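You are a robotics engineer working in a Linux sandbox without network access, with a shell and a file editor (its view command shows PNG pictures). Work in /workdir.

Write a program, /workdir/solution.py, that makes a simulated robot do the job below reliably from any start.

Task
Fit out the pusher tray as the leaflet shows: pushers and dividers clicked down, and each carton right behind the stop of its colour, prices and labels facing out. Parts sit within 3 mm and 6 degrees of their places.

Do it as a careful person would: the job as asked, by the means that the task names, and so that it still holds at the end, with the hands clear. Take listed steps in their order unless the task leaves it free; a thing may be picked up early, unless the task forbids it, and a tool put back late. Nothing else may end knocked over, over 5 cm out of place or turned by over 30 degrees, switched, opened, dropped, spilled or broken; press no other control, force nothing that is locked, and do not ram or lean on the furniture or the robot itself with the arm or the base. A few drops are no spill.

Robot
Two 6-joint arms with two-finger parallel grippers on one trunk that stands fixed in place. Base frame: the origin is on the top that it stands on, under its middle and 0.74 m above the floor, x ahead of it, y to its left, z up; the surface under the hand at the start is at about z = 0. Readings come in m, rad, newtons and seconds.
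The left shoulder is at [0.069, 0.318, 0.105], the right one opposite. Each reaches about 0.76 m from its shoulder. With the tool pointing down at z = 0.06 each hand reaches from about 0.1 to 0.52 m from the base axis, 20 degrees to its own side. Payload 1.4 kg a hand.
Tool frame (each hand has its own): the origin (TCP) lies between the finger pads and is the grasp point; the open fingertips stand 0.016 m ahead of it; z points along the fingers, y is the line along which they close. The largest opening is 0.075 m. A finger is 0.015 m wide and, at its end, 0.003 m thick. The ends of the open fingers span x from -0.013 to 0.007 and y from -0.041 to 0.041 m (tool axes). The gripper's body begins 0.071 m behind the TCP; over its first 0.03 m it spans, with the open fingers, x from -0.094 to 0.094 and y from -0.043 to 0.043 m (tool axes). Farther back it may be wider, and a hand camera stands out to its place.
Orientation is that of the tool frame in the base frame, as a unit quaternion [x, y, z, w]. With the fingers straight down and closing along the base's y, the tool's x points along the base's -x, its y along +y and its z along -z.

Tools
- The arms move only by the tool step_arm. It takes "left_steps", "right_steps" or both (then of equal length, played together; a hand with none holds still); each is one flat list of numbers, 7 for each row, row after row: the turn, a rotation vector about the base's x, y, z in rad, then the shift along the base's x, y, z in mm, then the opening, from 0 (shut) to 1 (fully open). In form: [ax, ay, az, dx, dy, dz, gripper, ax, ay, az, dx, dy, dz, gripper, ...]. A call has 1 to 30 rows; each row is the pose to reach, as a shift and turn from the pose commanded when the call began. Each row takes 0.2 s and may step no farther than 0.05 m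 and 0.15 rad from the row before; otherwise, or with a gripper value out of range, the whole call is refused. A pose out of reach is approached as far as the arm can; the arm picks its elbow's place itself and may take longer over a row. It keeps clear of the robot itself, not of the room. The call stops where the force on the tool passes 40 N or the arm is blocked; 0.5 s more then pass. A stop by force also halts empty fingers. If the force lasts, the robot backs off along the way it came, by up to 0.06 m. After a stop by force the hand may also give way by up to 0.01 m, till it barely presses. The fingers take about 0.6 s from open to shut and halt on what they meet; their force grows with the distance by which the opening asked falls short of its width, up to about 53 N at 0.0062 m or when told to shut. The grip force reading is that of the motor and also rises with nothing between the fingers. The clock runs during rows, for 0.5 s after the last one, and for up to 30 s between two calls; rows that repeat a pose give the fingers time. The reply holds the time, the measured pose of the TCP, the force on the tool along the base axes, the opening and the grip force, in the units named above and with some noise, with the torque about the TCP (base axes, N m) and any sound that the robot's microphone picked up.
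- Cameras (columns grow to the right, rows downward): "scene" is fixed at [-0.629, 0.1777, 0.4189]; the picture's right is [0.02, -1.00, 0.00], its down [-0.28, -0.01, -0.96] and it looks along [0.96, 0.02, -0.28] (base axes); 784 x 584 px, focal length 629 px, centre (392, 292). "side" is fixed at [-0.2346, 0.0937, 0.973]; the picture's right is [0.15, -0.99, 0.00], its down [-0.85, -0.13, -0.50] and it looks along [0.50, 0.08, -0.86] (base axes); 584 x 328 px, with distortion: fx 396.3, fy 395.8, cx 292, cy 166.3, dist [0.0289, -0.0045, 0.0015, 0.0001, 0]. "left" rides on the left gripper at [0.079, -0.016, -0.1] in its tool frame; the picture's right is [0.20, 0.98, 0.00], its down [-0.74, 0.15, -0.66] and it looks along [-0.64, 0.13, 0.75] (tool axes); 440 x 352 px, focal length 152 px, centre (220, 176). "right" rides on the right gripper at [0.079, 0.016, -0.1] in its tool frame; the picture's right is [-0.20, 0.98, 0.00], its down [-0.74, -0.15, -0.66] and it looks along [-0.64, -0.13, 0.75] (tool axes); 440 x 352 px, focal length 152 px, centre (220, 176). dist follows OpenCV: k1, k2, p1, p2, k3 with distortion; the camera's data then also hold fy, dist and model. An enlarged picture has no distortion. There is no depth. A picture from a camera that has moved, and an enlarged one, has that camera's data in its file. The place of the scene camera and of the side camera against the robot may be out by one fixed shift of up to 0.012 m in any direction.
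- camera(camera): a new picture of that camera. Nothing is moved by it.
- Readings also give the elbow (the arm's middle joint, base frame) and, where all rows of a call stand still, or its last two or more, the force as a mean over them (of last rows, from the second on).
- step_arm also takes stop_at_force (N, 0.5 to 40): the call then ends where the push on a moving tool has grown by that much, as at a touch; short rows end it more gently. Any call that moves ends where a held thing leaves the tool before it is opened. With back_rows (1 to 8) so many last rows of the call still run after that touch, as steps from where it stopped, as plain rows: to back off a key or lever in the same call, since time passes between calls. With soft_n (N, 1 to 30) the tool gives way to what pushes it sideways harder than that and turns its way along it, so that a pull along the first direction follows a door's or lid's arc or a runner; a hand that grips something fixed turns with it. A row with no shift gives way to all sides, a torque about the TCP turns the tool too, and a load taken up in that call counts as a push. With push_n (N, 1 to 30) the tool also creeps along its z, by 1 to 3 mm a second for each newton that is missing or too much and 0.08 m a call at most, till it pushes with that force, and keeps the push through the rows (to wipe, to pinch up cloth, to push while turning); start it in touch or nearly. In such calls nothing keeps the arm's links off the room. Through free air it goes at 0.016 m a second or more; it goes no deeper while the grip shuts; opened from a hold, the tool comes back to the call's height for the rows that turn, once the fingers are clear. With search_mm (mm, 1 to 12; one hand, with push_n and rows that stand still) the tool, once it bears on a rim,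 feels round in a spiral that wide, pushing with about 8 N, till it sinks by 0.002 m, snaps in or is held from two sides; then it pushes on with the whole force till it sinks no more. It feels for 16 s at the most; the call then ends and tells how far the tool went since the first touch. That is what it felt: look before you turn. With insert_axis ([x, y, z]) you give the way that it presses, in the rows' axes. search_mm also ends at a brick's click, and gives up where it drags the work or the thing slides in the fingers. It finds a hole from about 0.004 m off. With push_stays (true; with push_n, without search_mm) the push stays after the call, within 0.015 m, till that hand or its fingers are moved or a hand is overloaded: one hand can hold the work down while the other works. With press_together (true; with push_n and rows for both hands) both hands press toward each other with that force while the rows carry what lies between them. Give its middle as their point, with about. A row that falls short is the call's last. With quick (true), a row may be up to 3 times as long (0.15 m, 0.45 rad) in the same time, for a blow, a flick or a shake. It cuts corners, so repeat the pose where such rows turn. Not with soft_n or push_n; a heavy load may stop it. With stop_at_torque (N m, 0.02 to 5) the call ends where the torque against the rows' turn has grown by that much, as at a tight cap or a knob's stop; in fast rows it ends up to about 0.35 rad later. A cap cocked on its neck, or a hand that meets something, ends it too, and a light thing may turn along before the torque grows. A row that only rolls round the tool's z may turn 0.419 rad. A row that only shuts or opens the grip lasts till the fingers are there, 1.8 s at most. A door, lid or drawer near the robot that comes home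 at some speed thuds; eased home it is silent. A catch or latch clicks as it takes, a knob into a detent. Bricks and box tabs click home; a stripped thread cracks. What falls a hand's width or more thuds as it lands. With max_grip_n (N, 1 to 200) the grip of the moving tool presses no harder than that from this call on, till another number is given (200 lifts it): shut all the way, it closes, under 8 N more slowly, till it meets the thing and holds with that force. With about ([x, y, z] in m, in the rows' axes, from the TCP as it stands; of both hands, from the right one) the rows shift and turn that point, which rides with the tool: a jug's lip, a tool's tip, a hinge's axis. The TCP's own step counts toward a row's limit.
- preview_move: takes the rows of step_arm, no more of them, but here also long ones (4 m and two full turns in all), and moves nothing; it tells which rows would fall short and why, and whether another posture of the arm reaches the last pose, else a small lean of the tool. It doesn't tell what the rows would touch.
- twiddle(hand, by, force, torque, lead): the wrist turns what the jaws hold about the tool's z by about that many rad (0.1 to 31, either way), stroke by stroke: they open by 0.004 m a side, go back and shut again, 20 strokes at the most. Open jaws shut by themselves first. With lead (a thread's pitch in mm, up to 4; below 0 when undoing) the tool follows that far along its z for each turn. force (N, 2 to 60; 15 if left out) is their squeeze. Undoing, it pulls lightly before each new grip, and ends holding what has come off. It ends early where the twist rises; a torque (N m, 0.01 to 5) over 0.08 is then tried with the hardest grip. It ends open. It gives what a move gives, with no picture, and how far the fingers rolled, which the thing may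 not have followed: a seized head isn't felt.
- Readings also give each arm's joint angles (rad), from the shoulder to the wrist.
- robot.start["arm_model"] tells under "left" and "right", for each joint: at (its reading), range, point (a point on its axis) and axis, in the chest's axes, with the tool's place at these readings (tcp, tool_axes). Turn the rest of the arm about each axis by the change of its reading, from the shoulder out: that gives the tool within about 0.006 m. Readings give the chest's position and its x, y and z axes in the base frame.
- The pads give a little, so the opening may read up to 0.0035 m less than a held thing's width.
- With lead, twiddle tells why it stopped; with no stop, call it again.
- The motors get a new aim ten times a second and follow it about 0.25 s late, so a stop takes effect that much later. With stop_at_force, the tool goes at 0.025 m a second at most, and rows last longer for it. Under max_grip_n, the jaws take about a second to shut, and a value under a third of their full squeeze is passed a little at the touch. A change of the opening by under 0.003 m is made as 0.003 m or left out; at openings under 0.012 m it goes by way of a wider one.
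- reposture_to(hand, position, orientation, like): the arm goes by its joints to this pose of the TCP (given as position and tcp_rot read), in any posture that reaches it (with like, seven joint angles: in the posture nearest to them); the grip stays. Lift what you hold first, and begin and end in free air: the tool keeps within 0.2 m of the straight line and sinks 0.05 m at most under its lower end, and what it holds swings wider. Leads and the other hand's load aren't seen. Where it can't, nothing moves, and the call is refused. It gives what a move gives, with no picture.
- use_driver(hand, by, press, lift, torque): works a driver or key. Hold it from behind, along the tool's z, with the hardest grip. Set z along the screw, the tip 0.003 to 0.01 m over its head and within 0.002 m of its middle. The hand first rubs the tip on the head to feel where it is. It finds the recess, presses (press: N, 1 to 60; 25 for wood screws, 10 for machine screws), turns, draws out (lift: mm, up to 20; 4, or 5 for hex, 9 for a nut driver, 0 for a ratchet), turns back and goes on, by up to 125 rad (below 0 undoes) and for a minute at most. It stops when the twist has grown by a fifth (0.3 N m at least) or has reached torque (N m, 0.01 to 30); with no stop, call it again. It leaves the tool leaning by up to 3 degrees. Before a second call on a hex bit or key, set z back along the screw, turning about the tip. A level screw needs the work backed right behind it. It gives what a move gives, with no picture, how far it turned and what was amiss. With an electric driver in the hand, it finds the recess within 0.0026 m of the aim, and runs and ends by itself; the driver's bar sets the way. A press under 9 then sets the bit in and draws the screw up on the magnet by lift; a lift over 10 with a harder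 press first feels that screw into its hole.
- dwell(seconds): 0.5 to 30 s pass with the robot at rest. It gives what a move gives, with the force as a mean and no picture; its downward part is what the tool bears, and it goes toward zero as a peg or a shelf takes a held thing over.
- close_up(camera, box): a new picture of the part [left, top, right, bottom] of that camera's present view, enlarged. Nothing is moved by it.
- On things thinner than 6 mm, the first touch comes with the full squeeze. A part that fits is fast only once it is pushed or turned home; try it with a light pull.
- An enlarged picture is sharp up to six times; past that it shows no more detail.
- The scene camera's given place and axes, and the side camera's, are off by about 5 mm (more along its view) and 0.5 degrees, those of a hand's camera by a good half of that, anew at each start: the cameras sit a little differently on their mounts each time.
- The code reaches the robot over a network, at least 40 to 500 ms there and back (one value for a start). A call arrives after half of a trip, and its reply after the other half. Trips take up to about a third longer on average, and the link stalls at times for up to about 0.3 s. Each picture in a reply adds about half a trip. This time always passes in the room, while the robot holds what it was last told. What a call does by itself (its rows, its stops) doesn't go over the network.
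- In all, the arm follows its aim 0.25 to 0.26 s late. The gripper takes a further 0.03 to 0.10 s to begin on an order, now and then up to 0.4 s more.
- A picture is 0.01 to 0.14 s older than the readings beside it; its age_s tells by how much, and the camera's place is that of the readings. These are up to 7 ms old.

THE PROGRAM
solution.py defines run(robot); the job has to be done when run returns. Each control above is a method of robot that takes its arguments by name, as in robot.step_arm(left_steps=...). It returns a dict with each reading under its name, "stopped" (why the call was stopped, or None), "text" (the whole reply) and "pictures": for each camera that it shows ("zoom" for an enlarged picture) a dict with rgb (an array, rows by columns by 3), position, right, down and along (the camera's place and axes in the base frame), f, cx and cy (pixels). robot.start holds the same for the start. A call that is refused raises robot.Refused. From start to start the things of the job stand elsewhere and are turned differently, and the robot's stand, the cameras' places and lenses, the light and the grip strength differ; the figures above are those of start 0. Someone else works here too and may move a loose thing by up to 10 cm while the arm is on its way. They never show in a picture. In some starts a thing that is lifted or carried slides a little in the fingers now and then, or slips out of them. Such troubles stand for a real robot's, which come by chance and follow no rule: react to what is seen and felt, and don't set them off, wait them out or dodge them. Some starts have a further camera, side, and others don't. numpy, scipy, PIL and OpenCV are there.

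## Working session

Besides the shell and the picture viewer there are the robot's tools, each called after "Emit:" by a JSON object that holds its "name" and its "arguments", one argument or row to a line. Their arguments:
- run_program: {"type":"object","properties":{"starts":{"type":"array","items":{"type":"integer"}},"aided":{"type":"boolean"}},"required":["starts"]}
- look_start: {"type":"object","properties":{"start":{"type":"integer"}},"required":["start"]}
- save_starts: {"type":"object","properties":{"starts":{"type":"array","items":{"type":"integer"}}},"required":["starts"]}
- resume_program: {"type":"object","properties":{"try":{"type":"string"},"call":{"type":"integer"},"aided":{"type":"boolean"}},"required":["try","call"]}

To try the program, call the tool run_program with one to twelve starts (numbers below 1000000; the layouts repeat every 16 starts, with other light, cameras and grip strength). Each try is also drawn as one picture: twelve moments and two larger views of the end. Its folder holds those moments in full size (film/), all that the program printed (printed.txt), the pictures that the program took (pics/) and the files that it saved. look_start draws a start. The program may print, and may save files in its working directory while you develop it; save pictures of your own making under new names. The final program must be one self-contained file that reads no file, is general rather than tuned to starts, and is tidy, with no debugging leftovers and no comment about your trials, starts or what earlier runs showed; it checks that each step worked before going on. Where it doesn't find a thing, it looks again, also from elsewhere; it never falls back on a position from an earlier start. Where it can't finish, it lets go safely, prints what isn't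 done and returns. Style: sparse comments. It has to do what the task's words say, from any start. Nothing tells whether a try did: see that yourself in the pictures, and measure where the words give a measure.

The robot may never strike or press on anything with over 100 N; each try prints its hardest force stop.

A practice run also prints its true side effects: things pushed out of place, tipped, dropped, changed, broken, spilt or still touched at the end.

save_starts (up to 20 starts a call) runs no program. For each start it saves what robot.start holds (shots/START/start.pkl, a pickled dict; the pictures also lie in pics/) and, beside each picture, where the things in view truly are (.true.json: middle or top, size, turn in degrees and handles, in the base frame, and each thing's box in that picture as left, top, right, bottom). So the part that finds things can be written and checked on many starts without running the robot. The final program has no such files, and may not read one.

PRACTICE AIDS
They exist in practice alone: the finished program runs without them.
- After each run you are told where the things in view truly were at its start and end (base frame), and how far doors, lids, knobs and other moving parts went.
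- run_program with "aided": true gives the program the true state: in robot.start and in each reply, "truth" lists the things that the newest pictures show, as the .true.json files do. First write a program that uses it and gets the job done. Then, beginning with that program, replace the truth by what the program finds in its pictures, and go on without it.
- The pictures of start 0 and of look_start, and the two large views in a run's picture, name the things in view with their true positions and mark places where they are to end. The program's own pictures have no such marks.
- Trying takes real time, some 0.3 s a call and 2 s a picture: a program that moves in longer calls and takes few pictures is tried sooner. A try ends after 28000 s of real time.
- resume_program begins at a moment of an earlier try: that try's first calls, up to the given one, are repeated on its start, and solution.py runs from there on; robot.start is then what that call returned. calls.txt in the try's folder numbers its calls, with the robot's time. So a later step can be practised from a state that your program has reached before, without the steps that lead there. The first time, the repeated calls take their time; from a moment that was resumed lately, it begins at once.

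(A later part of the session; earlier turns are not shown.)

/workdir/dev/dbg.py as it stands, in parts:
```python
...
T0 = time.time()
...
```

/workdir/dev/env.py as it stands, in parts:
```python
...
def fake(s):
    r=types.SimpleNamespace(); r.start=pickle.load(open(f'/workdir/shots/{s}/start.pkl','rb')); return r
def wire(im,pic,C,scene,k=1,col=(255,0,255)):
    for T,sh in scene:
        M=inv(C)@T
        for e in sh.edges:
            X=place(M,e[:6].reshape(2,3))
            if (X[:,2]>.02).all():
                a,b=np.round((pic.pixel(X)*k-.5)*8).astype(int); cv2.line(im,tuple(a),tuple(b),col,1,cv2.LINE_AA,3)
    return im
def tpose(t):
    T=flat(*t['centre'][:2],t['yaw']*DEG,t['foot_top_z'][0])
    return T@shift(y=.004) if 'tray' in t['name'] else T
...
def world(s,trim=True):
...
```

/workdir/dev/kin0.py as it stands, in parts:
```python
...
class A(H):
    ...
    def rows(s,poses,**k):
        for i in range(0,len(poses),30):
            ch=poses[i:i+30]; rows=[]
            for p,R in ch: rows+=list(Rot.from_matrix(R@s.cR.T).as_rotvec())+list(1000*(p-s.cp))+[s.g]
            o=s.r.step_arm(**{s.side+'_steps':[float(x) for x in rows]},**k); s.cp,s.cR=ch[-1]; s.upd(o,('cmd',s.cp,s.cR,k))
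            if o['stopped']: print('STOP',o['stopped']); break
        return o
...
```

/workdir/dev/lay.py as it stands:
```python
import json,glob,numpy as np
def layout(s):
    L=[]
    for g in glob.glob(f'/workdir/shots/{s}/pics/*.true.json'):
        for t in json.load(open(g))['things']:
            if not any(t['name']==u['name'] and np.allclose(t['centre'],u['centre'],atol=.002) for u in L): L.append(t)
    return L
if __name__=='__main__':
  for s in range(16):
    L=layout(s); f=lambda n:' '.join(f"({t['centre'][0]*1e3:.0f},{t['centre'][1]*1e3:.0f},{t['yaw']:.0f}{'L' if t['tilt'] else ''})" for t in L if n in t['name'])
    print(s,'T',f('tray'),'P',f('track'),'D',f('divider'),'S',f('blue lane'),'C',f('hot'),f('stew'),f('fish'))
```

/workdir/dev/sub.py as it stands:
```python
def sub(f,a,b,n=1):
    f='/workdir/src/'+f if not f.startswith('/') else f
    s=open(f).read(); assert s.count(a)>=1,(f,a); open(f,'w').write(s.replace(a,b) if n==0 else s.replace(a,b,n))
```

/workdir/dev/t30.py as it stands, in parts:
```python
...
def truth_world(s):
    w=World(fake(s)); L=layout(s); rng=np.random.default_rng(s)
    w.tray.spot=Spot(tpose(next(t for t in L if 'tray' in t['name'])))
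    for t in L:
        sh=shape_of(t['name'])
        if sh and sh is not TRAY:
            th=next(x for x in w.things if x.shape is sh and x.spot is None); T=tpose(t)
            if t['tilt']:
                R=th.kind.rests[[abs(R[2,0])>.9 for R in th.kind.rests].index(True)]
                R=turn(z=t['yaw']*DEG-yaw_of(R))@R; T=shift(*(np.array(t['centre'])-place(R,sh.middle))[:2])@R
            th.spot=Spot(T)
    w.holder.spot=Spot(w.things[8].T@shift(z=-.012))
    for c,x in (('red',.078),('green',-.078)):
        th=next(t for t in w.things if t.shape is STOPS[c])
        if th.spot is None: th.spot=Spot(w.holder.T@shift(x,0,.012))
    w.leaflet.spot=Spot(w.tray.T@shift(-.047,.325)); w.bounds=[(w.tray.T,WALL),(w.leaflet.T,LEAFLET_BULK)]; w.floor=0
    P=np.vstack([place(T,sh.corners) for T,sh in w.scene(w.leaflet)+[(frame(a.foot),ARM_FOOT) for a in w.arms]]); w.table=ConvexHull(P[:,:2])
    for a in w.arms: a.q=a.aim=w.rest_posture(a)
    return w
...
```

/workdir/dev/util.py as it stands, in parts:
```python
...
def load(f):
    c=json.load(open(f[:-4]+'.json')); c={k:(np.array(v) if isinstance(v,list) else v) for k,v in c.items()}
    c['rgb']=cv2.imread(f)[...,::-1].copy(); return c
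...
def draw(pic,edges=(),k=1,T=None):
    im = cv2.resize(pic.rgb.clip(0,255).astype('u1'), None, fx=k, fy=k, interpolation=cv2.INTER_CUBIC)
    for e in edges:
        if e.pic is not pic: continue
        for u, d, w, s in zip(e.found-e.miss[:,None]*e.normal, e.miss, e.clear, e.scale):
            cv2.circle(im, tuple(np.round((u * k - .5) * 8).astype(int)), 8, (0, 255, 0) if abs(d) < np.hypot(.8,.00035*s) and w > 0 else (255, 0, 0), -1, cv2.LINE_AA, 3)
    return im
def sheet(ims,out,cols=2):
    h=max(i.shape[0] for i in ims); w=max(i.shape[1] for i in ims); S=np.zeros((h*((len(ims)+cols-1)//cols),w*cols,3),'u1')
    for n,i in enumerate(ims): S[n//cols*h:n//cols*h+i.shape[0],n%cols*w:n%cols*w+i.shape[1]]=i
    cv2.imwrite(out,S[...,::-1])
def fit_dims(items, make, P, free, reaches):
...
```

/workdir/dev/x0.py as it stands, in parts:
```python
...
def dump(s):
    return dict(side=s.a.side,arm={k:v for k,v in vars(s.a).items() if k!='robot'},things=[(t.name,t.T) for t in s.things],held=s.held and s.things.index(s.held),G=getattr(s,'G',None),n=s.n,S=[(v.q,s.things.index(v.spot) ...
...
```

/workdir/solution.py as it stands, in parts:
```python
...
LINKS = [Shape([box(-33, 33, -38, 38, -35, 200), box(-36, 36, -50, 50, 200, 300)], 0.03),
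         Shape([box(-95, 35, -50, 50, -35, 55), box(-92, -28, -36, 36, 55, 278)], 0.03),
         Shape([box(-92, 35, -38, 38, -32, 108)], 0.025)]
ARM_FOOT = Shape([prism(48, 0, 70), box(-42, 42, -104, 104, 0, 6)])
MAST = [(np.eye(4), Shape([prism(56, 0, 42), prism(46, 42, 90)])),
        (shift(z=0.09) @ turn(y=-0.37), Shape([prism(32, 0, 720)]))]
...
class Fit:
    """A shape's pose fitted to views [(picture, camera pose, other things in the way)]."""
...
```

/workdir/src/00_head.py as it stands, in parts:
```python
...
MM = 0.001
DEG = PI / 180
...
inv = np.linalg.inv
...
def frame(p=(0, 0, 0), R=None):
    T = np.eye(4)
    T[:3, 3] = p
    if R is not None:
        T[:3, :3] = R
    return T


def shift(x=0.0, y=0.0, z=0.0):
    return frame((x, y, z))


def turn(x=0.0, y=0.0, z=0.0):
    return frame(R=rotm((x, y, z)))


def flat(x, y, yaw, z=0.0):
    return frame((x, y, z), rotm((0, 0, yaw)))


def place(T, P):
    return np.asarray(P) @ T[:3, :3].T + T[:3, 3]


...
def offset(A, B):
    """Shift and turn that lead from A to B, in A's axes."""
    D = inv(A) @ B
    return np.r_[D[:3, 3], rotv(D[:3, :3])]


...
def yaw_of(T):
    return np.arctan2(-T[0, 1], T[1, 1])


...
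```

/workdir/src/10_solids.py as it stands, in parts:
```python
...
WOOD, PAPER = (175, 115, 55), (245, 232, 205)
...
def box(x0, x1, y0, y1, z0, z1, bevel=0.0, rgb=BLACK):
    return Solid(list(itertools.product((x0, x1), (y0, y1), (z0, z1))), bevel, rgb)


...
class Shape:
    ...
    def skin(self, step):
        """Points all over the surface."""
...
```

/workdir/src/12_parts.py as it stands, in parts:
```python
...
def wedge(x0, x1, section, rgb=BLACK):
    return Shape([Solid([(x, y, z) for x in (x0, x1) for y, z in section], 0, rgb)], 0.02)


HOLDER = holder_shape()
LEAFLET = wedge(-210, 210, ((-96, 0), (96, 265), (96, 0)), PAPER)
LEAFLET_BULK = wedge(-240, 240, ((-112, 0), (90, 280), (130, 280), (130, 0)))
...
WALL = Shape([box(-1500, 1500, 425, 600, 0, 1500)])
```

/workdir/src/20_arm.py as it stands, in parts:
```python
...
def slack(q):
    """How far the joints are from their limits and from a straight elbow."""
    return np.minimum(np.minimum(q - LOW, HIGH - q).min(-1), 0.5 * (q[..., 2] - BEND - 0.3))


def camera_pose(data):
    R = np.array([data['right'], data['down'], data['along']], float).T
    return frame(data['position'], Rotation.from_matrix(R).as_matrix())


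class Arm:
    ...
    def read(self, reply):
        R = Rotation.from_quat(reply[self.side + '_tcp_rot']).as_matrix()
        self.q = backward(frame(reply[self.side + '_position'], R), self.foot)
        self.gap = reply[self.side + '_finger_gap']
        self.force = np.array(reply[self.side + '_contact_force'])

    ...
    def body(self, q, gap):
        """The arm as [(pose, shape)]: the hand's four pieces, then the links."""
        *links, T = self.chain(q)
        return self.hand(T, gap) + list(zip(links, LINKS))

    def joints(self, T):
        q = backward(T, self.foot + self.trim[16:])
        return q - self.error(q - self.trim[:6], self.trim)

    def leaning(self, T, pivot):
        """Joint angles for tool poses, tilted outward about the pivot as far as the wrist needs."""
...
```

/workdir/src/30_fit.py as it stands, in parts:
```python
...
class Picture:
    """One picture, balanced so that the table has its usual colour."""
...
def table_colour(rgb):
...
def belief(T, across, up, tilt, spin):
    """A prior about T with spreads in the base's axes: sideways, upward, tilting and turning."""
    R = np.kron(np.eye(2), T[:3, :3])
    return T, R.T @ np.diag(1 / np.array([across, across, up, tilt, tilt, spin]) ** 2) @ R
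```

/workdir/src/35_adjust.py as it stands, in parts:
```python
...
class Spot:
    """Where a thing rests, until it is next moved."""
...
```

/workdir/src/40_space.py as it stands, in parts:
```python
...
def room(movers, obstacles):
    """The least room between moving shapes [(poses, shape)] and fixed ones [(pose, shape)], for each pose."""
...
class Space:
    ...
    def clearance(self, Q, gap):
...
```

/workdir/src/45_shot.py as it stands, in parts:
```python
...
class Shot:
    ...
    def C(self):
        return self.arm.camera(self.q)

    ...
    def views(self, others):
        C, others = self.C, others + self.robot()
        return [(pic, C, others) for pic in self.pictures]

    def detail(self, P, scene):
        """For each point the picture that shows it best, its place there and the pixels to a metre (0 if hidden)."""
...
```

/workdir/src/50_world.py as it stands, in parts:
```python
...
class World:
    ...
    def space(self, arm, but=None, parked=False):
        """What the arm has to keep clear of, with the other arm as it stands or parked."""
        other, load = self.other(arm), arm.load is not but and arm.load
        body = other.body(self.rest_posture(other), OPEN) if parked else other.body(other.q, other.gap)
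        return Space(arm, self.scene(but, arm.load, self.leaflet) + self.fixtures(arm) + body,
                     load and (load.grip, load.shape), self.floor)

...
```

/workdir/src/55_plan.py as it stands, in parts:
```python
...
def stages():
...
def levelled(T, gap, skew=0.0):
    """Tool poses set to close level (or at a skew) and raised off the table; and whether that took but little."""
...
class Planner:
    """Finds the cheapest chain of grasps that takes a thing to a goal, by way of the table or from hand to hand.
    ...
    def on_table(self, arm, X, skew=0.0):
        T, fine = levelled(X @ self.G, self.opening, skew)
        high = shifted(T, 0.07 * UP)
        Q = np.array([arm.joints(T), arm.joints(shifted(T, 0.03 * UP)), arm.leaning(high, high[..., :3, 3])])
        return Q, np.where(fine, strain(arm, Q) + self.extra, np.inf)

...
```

```bash
cd /workdir; cat > dev/t31.py <<'E'
__name__='x'; exec(open('/workdir/dev/t30.py').read())
def why(w,arm,Q,gap,thing):
    sp=w.space(arm,thing,parked=True); body=arm.body(Q,gap); names=['f1','f2','palm','cam','upper','fore','wrist']; out=[]
    on={id(t.shape):t.name for t in w.things}; on.update({id(WALL):'wall',id(LEAFLET_BULK):'leaflet',id(ARM_FOOT):'foot',id(MAST[0][1]):'mast0',id(MAST[1][1]):'mast'})
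    for n,b in zip(names,body):
        for o in sp.obstacles+([(frame(arm.foot),ARM_FOOT)] if n in names[:4] else []):
            out.append((room([b],[o]).min(),n,on.get(id(o[1]),'otherarm')))
        if n in names[:4]: out.append((room([(inv(body[4][0])@b[0],b[1])],[(np.eye(4),LINKS[0])]).min(),n,'self'))
    return ' '.join('%s-%s %.0f'%(n,o,d*1e3) for d,n,o in sorted(out)[:2])
def gname(g): return '[%s w%.0f z(%s) x(%s)]'%(','.join('%.0f'%v for v in g.G[:3,3]*1e3),g.width*1e3,','.join('%.1f'%v for v in g.G[:3,2]),','.join('%.1f'%v for v in g.G[:3,0]))
def picks(w,t,sel=lambda g:True,top=5):
    p=Planner(w,t,[]); rows=[]
    for arm in w.arms:
        Q,c=p.on_table(arm,t.T); fine=levelled(t.T@p.G,p.opening)[1]; sl=slack(Q).min(0)
        for i,g in enumerate(p.grasps):
            if fine[i] and sel(g) and sl[i]>-.15: rows.append((min(sl[i]*.1,p.spaces[arm].clearance(Q[:,i],g.opening).min()),arm,i,g,Q[:,i],sl[i]))
    print(t.name,t.T[:3,3]*1e3,len(rows))
    for v,arm,i,g,Q,sl in sorted(rows,key=lambda r:-r[0])[:top]: print('   ',arm.side,gname(g),'slack %.2f'%sl,Q[0],why(w,arm,Q,g.opening,t))
def seats(w,t,seat,top=5):
    p=Planner(w,t,[]); rows=[]; S=w.tray.T@seat.at
    for arm in w.arms:
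        G=p.G; Q=np.array([arm.joints(S@G)]+[arm.leaning(X@G,X[:3,3]) for X in [S@E for E in seat.entry+[shift(z=.04)]]]); fine=levelled(S@G,p.parting)[1]; sl=slack(Q).min(0)
        for i,g in enumerate(p.grasps):
            if fine[i] and sl[i]>-.15: rows.append((min(sl[i]*.1,p.spaces[arm].clearance(Q[:,i],g.parting).min()),arm,i,g,Q[:,i],sl[i]))
    print('seat',t.name,S[:3,3]*1e3,len(rows))
    for v,arm,i,g,Q,sl in sorted(rows,key=lambda r:-r[0])[:top]: print('   ',arm.side,gname(g),'slack %.2f'%sl,Q[0],why(w,arm,Q,g.parting,t))
def fill(w,k):
    for st in stages()[:k]:
        for s in st:
            t=next(t for t in w.things if t.kind is s.kind and t.seat is None); t.spot,t.seat=w.tray.spot,s.at
E
python3 - <<'E'
exec(open('/workdir/dev/t31.py').read())
for s in (5,7,9,10,14,15):
    w=truth_world(s); print('==',s)
    for t in w.things[9:12]:
        p=Planner(w,t,[]); c=p.picks[0]; h=np.array([g.width<.026 and g.width>.02 for a,g in p.holds])
        if c[h].min()>3: picks(w,t,lambda g:.02<g.width<.026,3)
E
```

```text
== 5
pusher [388.  82.   0.] 2
    left [0,63,28 w25 z(0.0,0.3,-1.0) x(0.0,-1.0,-0.3)] slack 0.28 [-0.49  0.64  1.36  0.95  1.4  -0.68] f1-leaflet -26 palm-leaflet -11
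    left [0,65,28 w25 z(0.0,-0.0,-1.0) x(0.0,-1.0,0.0)] slack 0.09 [-0.42  0.89  0.94  1.31  1.57 -0.63] f1-leaflet -50 palm-leaflet -39
pusher [359.  15.   0.] 3
    left [0,63,28 w25 z(0.0,0.3,-1.0) x(0.0,-1.0,-0.3)] slack 0.19 [-0.67  0.72  1.21  1.    1.41 -0.65] f2-leaflet 1 f2-pusher 10
    right [0,63,28 w25 z(0.0,0.3,-1.0) x(0.0,-1.0,-0.3)] slack 0.07 [0.72 0.82 1.04 1.08 1.74 0.7 ] f2-leaflet 1 f2-pusher 10
    left [0,65,28 w25 z(0.0,-0.0,-1.0) x(0.0,-1.0,0.0)] slack -0.12 [-0.61  1.04  0.66  1.44  1.57 -0.61] f2-leaflet -25 palm-leaflet -12
== 7
pusher [441. -56.   0.] 1
    right [0,63,28 w25 z(0.0,0.3,-1.0) x(0.0,-1.0,-0.3)] slack -0.01 [0.52 0.99 0.74 1.17 1.67 0.38] palm-pusher 21 f1-leaflet 23
== 9
pusher [335. -98.   0.] 5
    right [0,63,28 w25 z(0.0,0.3,-1.0) x(0.0,-1.0,-0.3)] slack 0.34 [0.46 0.34 1.79 0.93 1.82 1.29] f2-leaflet -24 palm-leaflet -16
    right [0,65,28 w25 z(0.0,-0.0,-1.0) x(0.0,-1.0,0.0)] slack 0.25 [0.33 0.42 1.7  1.02 1.57 1.17] f2-leaflet -25 wrist-leaflet -21
    right [0,69,27 w25 z(0.0,-0.5,-0.9) x(0.0,0.9,-0.5)] slack 0.02 [ 0.32  0.5   1.61  1.27  1.09 -2.04] wrist-leaflet -35 palm-leaflet -18
== 10
pusher [136. -18.   0.] 10
    right [0,63,28 w25 z(0.0,0.3,-1.0) x(0.0,-1.0,-0.3)] slack 0.45 [ 1.48  0.22  1.96  0.81  1.36 -0.94] f2-mast0 -10 f2-mast -3
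    right [0,65,28 w25 z(0.0,-0.0,-1.0) x(0.0,-1.0,0.0)] slack 0.28 [ 1.59  0.36  1.78  0.99  1.57 -0.85] f2-mast0 -14 f1-green carton -7
    left [0,69,27 w25 z(0.0,-0.5,-0.9) x(0.0,0.9,-0.5)] slack 0.65 [-1.62 -0.11  2.35  0.56  1.16 -0.85] palm-mast0 -14 f1-mast0 -13
== 14
pusher [376.  48.   0.] 10
    left [0,69,27 w25 z(0.0,-0.5,-0.9) x(0.0,0.9,-0.5)] slack 0.75 [-0.69  0.03  2.24  0.35  1.54 -0.05] palm-green carton -3 f2-green carton 6
    right [0,69,27 w25 z(0.0,-0.5,-0.9) x(0.0,0.9,-0.5)] slack 0.02 [1.08 0.89 0.94 1.39 2.09 1.73] palm-green carton -3 cam-green carton 6
    right [0,63,28 w25 z(0.0,0.3,-1.0) x(0.0,-1.0,-0.3)] slack 0.13 [ 0.97  0.83  1.02  1.29  1.31 -1.55] f1-green carton -4 palm-green carton 7
== 15
pusher [362. 123.   0.] 2
    left [0,63,28 w25 z(0.0,0.3,-1.0) x(0.0,-1.0,-0.3)] slack 0.41 [-0.46  0.49  1.58  0.82  1.47 -0.39] f2-leaflet -3 f1-leaflet 8
    left [0,65,28 w25 z(0.0,-0.0,-1.0) x(0.0,-1.0,0.0)] slack 0.08 [-0.42  0.75  1.19  1.21  1.57 -0.37] f2-leaflet -31 palm-leaflet -18
pusher [333.  64.   0.] 3
    left [0,63,28 w25 z(0.0,0.3,-1.0) x(0.0,-1.0,-0.3)] slack 0.39 [-0.61  0.51  1.55  0.87  1.41 -0.63] f2-pusher 0 palm-pusher 18
    right [0,63,28 w25 z(0.0,0.3,-1.0) x(0.0,-1.0,-0.3)] slack 0.08 [0.83 0.92 0.85 1.18 1.76 0.78] f2-pusher 0 palm-pusher 18
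    left [0,65,28 w25 z(0.0,-0.0,-1.0) x(0.0,-1.0,0.0)] slack 0.07 [-0.55  0.73  1.21  1.2   1.57 -0.58] f2-leaflet -6 f2-pusher -1
```

```bash
cd /workdir; cat > dev/t32.py <<'E'
exec(open('/workdir/dev/env.py').read())
ims=[]
for s in (25,30,31,23):
    w=world(s); F=pickle.load(open(f'/workdir/dev/found{s}.pkl','rb')); T=F[1]; P=place(T,LEAFLET.skin(.03)); P=P[(P[:,2]>.005)]
    sc=[(sh.detail(P,[])[2]>0).mean() for sh in w.shots]
    side=[place(inv(T),sh.C[:3,3])[0] for sh in w.shots]
    order=np.argsort(sc)[::-1][:8]; pick=[order[0],min(order[1:],key=lambda i:side[i]),max(order[1:],key=lambda i:side[i])]
    for i in pick:
        sh=w.shots[i]; ims.append(wire(draw(sh.wide),sh.wide,sh.C,[(T,LEAFLET)]))
sheet(ims,'/tmp/o.png',3)
E
python3 dev/t32.py && echo ok
```

```text
ok
```

View /tmp/o.png

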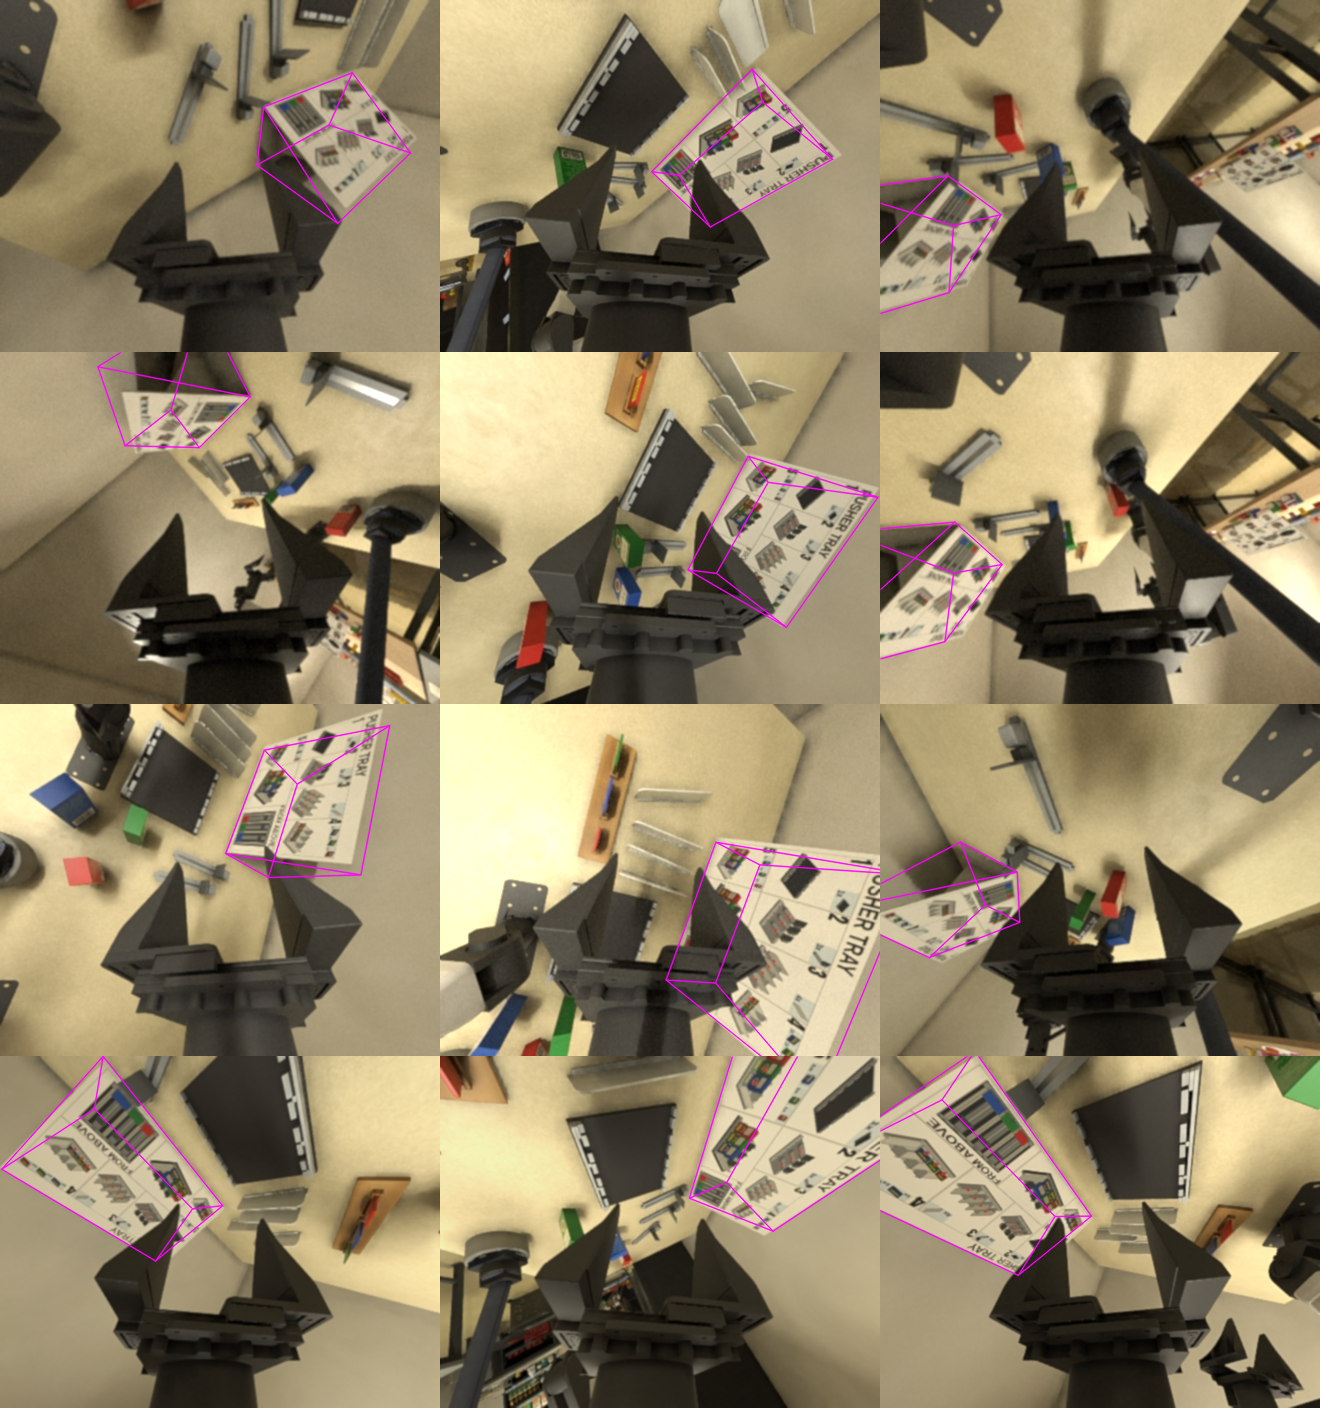

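```bash
cd /workdir; cat > dev/t33.py <<'E'
exec(open('/workdir/dev/env.py').read())
ims=[]
def make(P): return Shape([box(-P['w'],P['w'],0,3,0,P['h'],0,PAPER)],.02)
for s in (25,30,31,23,3,16,17,28):
    w=world(s); F=pickle.load(open(f'/workdir/dev/found{s}.pkl','rb')); T0=F[1]@shift(y=-.096)
    others=[(T,t.shape) for T,t in zip(F,w.things) if T is not None and t is not w.leaflet]
    P=place(F[1],LEAFLET.skin(.03)); sc=[(sh.detail(P,[])[2]>0).mean() for sh in w.shots]; shots=[w.shots[i] for i in np.argsort(sc)[::-1][:10]]
    V=[sh.views(others)[0] for sh in shots]; best=None
    for lean in (20,26,32,38,44):
      for h in (300,330):
        T=T0@turn(x=-lean*DEG); f=Fit(V,make(dict(w=210,h=h)),T,(T,np.diag(1/np.array([.02,.02,.005,.1,.02,.02])**2)),(14,10,7,5,3),11)
        if best is None or f.score>best[0].score: best=f,h
    it=dict(views=V,T=best[0].T,prior=(best[0].T,np.diag(1/np.array([.02,.02,.02,.1,.02,.02])**2)))
    P=dict(w=210,h=best[1])
    for k in range(3): P=fit_dims([it],make,P,['w','h'],[10,8,6,5,4,3,3] if k<2 else [3,2,2])
    print(s,'%.2f'%best[0].score,offset(w.trayT,it['T'])*U)
    sh=shots[0]; ims.append(wire(draw(sh.wide),sh.wide,sh.C,[(it['T'],make(P))]))
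sheet(ims,'/tmp/o.png',4)
E
python3 dev/t33.py | grep -v '^$' | awk 'NR%4==3||NR%4==0'
```

```text
med 1.905 w=212.85(0.17) h=301.21(0.40)
25 0.49 [-56.33 220.79   5.83 -31.03  -2.2    6.17]
med 1.178 w=211.08(0.25) h=296.14(0.25)
30 0.54 [  1.97 220.96   4.95 -28.99  -0.78   3.31]
med 0.858 w=213.86(0.19) h=303.22(0.25)
31 0.73 [-107.57  202.9     2.59  -30.2     0.17   -1.16]
med 0.961 w=210.58(0.16) h=300.52(0.35)
23 0.73 [  7.86 203.71   5.91 -30.32  -1.19   3.61]
med 0.777 w=210.21(0.16) h=297.75(0.28)
3 0.69 [  8.95 201.31   5.87 -29.26   0.94  -3.02]
med 1.099 w=211.28(0.23) h=297.33(0.32)
16 0.69 [  1.39 209.29   6.52 -30.13  -1.34   4.84]
med 0.779 w=211.43(0.12) h=300.62(0.30)
17 0.75 [-25.56 257.2    6.85 -30.46  -1.65   5.74]
med 0.846 w=208.16(0.18) h=296.24(0.30)
28 0.64 [-108.52  186.69    7.6   -29.09    0.87   -3.22]
```

```bash
cd /workdir; python3 - <<'E'
exec(open('dev/sub.py').read())
s=open('src/12_parts.py').read(); i=s.index('LEAFLET = '); j=s.index('WALL = ')
open('src/12_parts.py','w').write(s[:i]+'''LEAFLET = wedge(-210, 210, ((-76, 2), (74, 262), (74, 2)), PAPER)
LEAFLET_BULK = wedge(-222, 222, ((-84, 0), (74, 274), (190, 274), (190, 0)))
LEAFLET_ZONE = wedge(-370, 260, ((155, 0), (310, 275), (450, 275), (450, 0)))
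'''+s[j:])
E
cat > dev/t34.py <<'E'
exec(open('/workdir/dev/env.py').read())
out={}; ims=[]; SH=Shape([box(-210,210,0,3,0,297,0,PAPER)],.02)
for s in range(16):
    r=fake(s); L=layout(s); TT=tpose(next(t for t in L if 'tray' in t['name'])); V=[]
    for k in ('scene','side'):
        d=r.start['pictures'].get(k)
        if d is not None: pic=Picture(d,table_colour(d['rgb'])); V.append((pic,camera_pose(d),MAST))
    best=None
    for x in (-.11,-.08,-.05,-.02,.01):
        for y in (.19,.21,.235,.26):
            for a in (-4,4):
                T=TT@flat(x,y,a*DEG,.005)@turn(x=-30*DEG); f=Fit(V,SH,T,belief(T,.03,.004,.01,.06),(14,10,7,5,3,2),14)
                if best is None or f.hits>best.hits: best=f
    T=best.T@turn(x=30*DEG)@shift(y=.074); out[s]=flat(*T[:2,3],yaw_of(T)); print(s,len(V),'%.2f'%best.score,offset(TT,best.T)*U)
    ims.append(cv2.resize(wire(draw(V[0][0]),V[0][0],V[0][1],[(out[s],LEAFLET)]),None,fx=.45,fy=.45,interpolation=cv2.INTER_AREA))
pickle.dump(out,open('/workdir/dev/leaflets.pkl','wb')); sheet(ims,'/tmp/o.png',4)
E
python3 dev/t34.py
```

```text
0 2 0.69 [-10.56 216.31   7.05 -29.81  -1.23   3.5 ]
1 2 0.45 [-27.26 261.77   1.52 -30.05  -1.9    6.62]
2 2 0.65 [-97.64 206.65   7.37 -30.11  -0.21   0.77]
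3 2 0.61 [ 22.4  191.8    6.12 -29.96   0.63  -3.55]
4 2 0.67 [ 30.8  234.01   7.2  -29.9   -0.56   0.84]
5 2 0.56 [ -1.62 254.69  12.58 -29.64  -2.     7.05]
6 2 0.74 [-45.3  222.29  11.51 -29.61   1.66  -6.24]
7 2 0.46 [  3.8  212.81   4.11 -29.96  -1.11   3.73]
8 2 0.58 [-25.26 215.18   0.54 -30.31   0.22  -2.38]
9 2 0.44 [-80.79 197.97  11.9  -29.73  -1.81   4.84]
10 2 0.63 [-74.51 220.02   5.4  -29.84  -1.48   4.98]
11 2 0.66 [-74.97 188.33   6.31 -30.11   1.72  -6.66]
12 2 0.66 [-102.07  190.75   10.6   -29.91    0.9    -3.96]
13 2 0.61 [-82.39 186.31   2.59 -30.27  -0.92   2.  ]
14 2 0.54 [-39.32 235.5   11.39 -29.7   -0.62   1.36]
15 2 0.49 [-110.03  203.57    4.76  -30.3     0.24   -0.54]
```

```bash
cd /workdir; python3 - <<'E'
exec(open('dev/sub.py').read())
sub('/workdir/dev/t30.py',"w.leaflet.spot=Spot(w.tray.T@shift(-.047,.325));","K={9:(-56,221,6),14:(2,221,3),3:(9,201,-3),0:(1,209,5)}.get(s); w.leaflet.spot=Spot(w.tray.T@flat(K[0]*MM,K[1]*MM,K[2]*DEG)@shift(y=.074) if K else pickle.load(open('/workdir/dev/leaflets.pkl','rb'))[s]);")
E
python3 - <<'E'
exec(open('/workdir/dev/t31.py').read())
for s in range(16):
    w=truth_world(s); print('==',s,end=' ')
    for t in w.things[9:12]:
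        p=Planner(w,t,[]); c=p.picks[0]; h=np.array([g.width<.026 and g.width>.02 for a,g in p.holds])
        if c[h].min()>4: picks(w,t,lambda g:.02<g.width<.026,2)
print()
w=truth_world(9); t=next(t for t in w.things[12:] if t.T[2,2]<.5); picks(w,t)
w=truth_world(10); fill(w,3); picks(w,w.things[3])
w=truth_world(15); fill(w,2); S=stages()
for i in (1,2): seats(w,w.things[6+i],S[2][i],4)
picks(w,w.things[7],top=3)
w=truth_world(15); fill(w,3)
for i in (0,1,2): seats(w,w.things[3+i],S[3][i],3)
picks(w,w.things[4],top=3)
E
```

```text
== 0 == 1 == 2 == 3 == 4 == 5 == 6 == 7 pusher [441. -56.   0.] 1
    right [0,63,28 w25 z(0.0,0.3,-1.0) x(0.0,-1.0,-0.3)] slack -0.01 [0.52 0.99 0.74 1.17 1.67 0.38] f1-leaflet 14 f2-leaflet 20
== 8 == 9 == 10 pusher [136. -18.   0.] 10
    right [0,63,28 w25 z(0.0,0.3,-1.0) x(0.0,-1.0,-0.3)] slack 0.45 [ 1.48  0.22  1.96  0.81  1.36 -0.94] f2-mast0 -10 f2-mast -3
    right [0,65,28 w25 z(0.0,-0.0,-1.0) x(0.0,-1.0,0.0)] slack 0.28 [ 1.59  0.36  1.78  0.99  1.57 -0.85] f2-mast0 -14 f1-green carton -7
== 11 == 12 == 13 == 14 pusher [376.  48.   0.] 10
    left [0,69,27 w25 z(0.0,-0.5,-0.9) x(0.0,0.9,-0.5)] slack 0.75 [-0.69  0.03  2.24  0.35  1.54 -0.05] palm-green carton -3 f2-green carton 6
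    right [0,69,27 w25 z(0.0,-0.5,-0.9) x(0.0,0.9,-0.5)] slack 0.02 [1.08 0.89 0.94 1.39 2.09 1.73] palm-green carton -3 cam-green carton 6
== 15 pusher [333.  64.   0.] 3
    left [0,63,28 w25 z(0.0,0.3,-1.0) x(0.0,-1.0,-0.3)] slack 0.39 [-0.61  0.51  1.55  0.87  1.41 -0.63] f2-pusher 0 palm-pusher 18
    right [0,63,28 w25 z(0.0,0.3,-1.0) x(0.0,-1.0,-0.3)] slack 0.08 [0.83 0.92 0.85 1.18 1.76 0.78] f2-pusher 0 palm-pusher 18

divider [630.06 257.52   7.66] 0
red carton [-111.  -14.    0.] 131
    right [7,0,81 w30 z(-0.9,0.0,-0.5) x(0.5,0.0,-0.9)] slack -0.01 [2.51 0.14 2.04 0.86 2.61 1.45] f1-mast 3 palm-mast 21
    right [7,0,52 w30 z(-0.9,0.0,-0.5) x(0.5,0.0,-0.9)] slack -0.01 [2.51 0.19 2.11 0.74 2.61 1.45] f1-mast 8 palm-mast 25
    left [0,-7,52 w44 z(0.0,0.9,-0.5) x(0.0,-0.5,-0.9)] slack -0.03 [-2.42  0.58  1.58  1.43  0.59 -2.09] f2-mast 4 palm-mast 21
    left [0,-7,81 w44 z(0.0,0.9,-0.5) x(0.0,0.5,0.9)] slack -0.03 [-2.53  0.75  1.52  1.45  0.64  0.89] cam-mast 12 f1-mast 30
    left [0,-6,54 w44 z(0.0,0.7,-0.7) x(0.0,0.7,0.7)] slack 0.01 [-2.49  0.62  1.63  1.21  0.84  1.1 ] cam-mast -3 f1-mast0 29
seat green stop [139.84 319.53  12.3 ] 120
    left [-4,0,41 w4 z(0.5,0.0,-0.9) x(0.9,0.0,0.5)] slack 0.06 [ 1.03 -0.14  2.47  1.28  1.81 -0.43] f1-divider -1 f1-divider -1
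    left [-4,0,29 w4 z(0.5,0.0,-0.9) x(0.9,0.0,0.5)] slack 0.12 [ 1.03 -0.11  2.5   1.22  1.81 -0.43] f1-divider -1 f1-divider -1
    left [-19,0,42 w4 z(0.3,0.0,-1.0) x(1.0,0.0,0.3)] slack 0.11 [ 0.97 -0.36  2.48  1.25  1.71 -0.53] f1-divider -1 f2-self 1
    left [-19,0,30 w4 z(0.3,0.0,-1.0) x(1.0,0.0,0.3)] slack 0.16 [ 0.97 -0.34  2.52  1.19  1.71 -0.53] f1-divider -1 f1-divider -1
seat blue stop [136.47 255.31  12.3 ] 126
    right [6,0,40 w4 z(-0.7,0.0,-0.7) x(0.7,0.0,-0.7)] slack 0.40 [ 1.42  0.62  1.46  0.28  1.5  -0.07] cam-blue carton 0 f1-divider 3
    right [25,0,41 w4 z(-0.5,0.0,-0.9) x(0.9,0.0,-0.5)] slack 0.20 [ 1.42  0.76  1.1   0.76  1.52 -0.08] palm-otherarm 0 f1-divider 0
    right [27,0,40 w4 z(-0.7,0.0,-0.7) x(0.7,0.0,-0.7)] slack 0.47 [ 1.41  0.54  1.59  0.23  1.5  -0.07] f1-divider -1 palm-green carton 1
    right [25,0,29 w4 z(-0.5,0.0,-0.9) x(0.9,0.0,-0.5)] slack 0.22 [ 1.42  0.77  1.14  0.71  1.52 -0.08] f1-divider -1 palm-otherarm 0
green stop [165. 668.  12.] 71
    left [-17,0,42 w4 z(0.0,0.0,-1.0) x(1.0,0.0,0.0)] slack 0.14 [ 1.33  0.7   1.16  1.28  1.57 -0.22] f1-stop holder 14 f2-stop holder 14
    left [-15,0,42 w4 z(-0.3,0.0,-1.0) x(1.0,0.0,-0.3)] slack 0.38 [ 1.3   0.43  1.57  0.89  1.51 -0.24] f1-stop holder 12 f2-stop holder 12
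    left [2,0,42 w4 z(-0.3,0.0,-1.0) x(1.0,0.0,-0.3)] slack 0.40 [ 1.29  0.37  1.66  0.86  1.5  -0.25] f1-stop holder 12 f2-stop holder 12
seat red carton [160.46 374.82  22.3 ] 67
    left [-5,0,84 w30 z(-0.5,0.0,-0.9) x(0.9,0.0,-0.5)] slack 0.10 [ 0.34 -0.75  2.38  1.3   1.09 -1.12] f2-self 22 f1-divider 25
    left [-7,0,85 w30 z(-0.3,0.0,-1.0) x(1.0,0.0,-0.3)] slack 0.10 [ 0.68 -0.62  2.31  1.28  1.38 -0.82] f1-divider 25 upper-green stop 26
    left [2,0,85 w30 z(-0.3,0.0,-1.0) x(1.0,0.0,-0.3)] slack 0.08 [ 0.62 -0.64  2.31  1.31  1.37 -0.88] f1-divider 25 f1-divider 27
seat green carton [157.51 318.6   22.3 ] 65
    right [17,0,79 w30 z(-1.0,0.0,-0.3) x(0.3,0.0,-1.0)] slack 0.51 [ 1.38  0.59  1.71 -0.46  1.43 -0.04] cam-blue carton 11 cam-tray 14
    right [8,0,79 w30 z(-1.0,0.0,-0.3) x(0.3,0.0,-1.0)] slack 0.48 [ 1.38  0.62  1.66 -0.44  1.44 -0.04] cam-tray 6 f2-otherarm 10
    right [7,0,52 w30 z(-0.9,0.0,-0.5) x(0.5,0.0,-0.9)] slack 0.32 [ 1.39  0.71  1.39 -0.    1.46 -0.07] f2-green stop 4 f2-otherarm 6
seat blue carton [154.15 254.39  22.3 ] 71
    right [15,0,83 w30 z(-0.7,0.0,-0.7) x(0.7,0.0,-0.7)] slack 0.26 [ 1.38  0.55  1.35  0.46  1.47 -0.1 ] cam-green carton 9 f2-otherarm 19
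    right [6,0,83 w30 z(-0.7,0.0,-0.7) x(0.7,0.0,-0.7)] slack 0.22 [ 1.38  0.59  1.29  0.48  1.47 -0.1 ] cam-green carton 9 f2-otherarm 15
    right [-3,0,83 w30 z(-0.7,0.0,-0.7) x(0.7,0.0,-0.7)] slack 0.18 [ 1.38  0.63  1.23  0.5   1.47 -0.1 ] cam-green carton 9 f2-otherarm 10
green carton [183. 140.   0.] 120
    left [5,0,84 w30 z(0.5,0.0,-0.9) x(-0.9,0.0,-0.5)] slack 0.41 [-0.78 -0.52  2.39  0.86  1.91  0.67] cam-self 24 f1-blue carton 29
    left [-11,0,85 w30 z(0.3,0.0,-1.0) x(-1.0,0.0,-0.3)] slack 0.23 [-0.88 -0.37  2.27  1.03  1.73  0.62] upper-blue stop 27 upper-green stop 27
    left [-2,0,85 w30 z(0.3,0.0,-1.0) x(-1.0,0.0,-0.3)] slack 0.25 [-0.91 -0.34  2.25  1.01  1.72  0.59] upper-blue stop 26 upper-green stop 26
```

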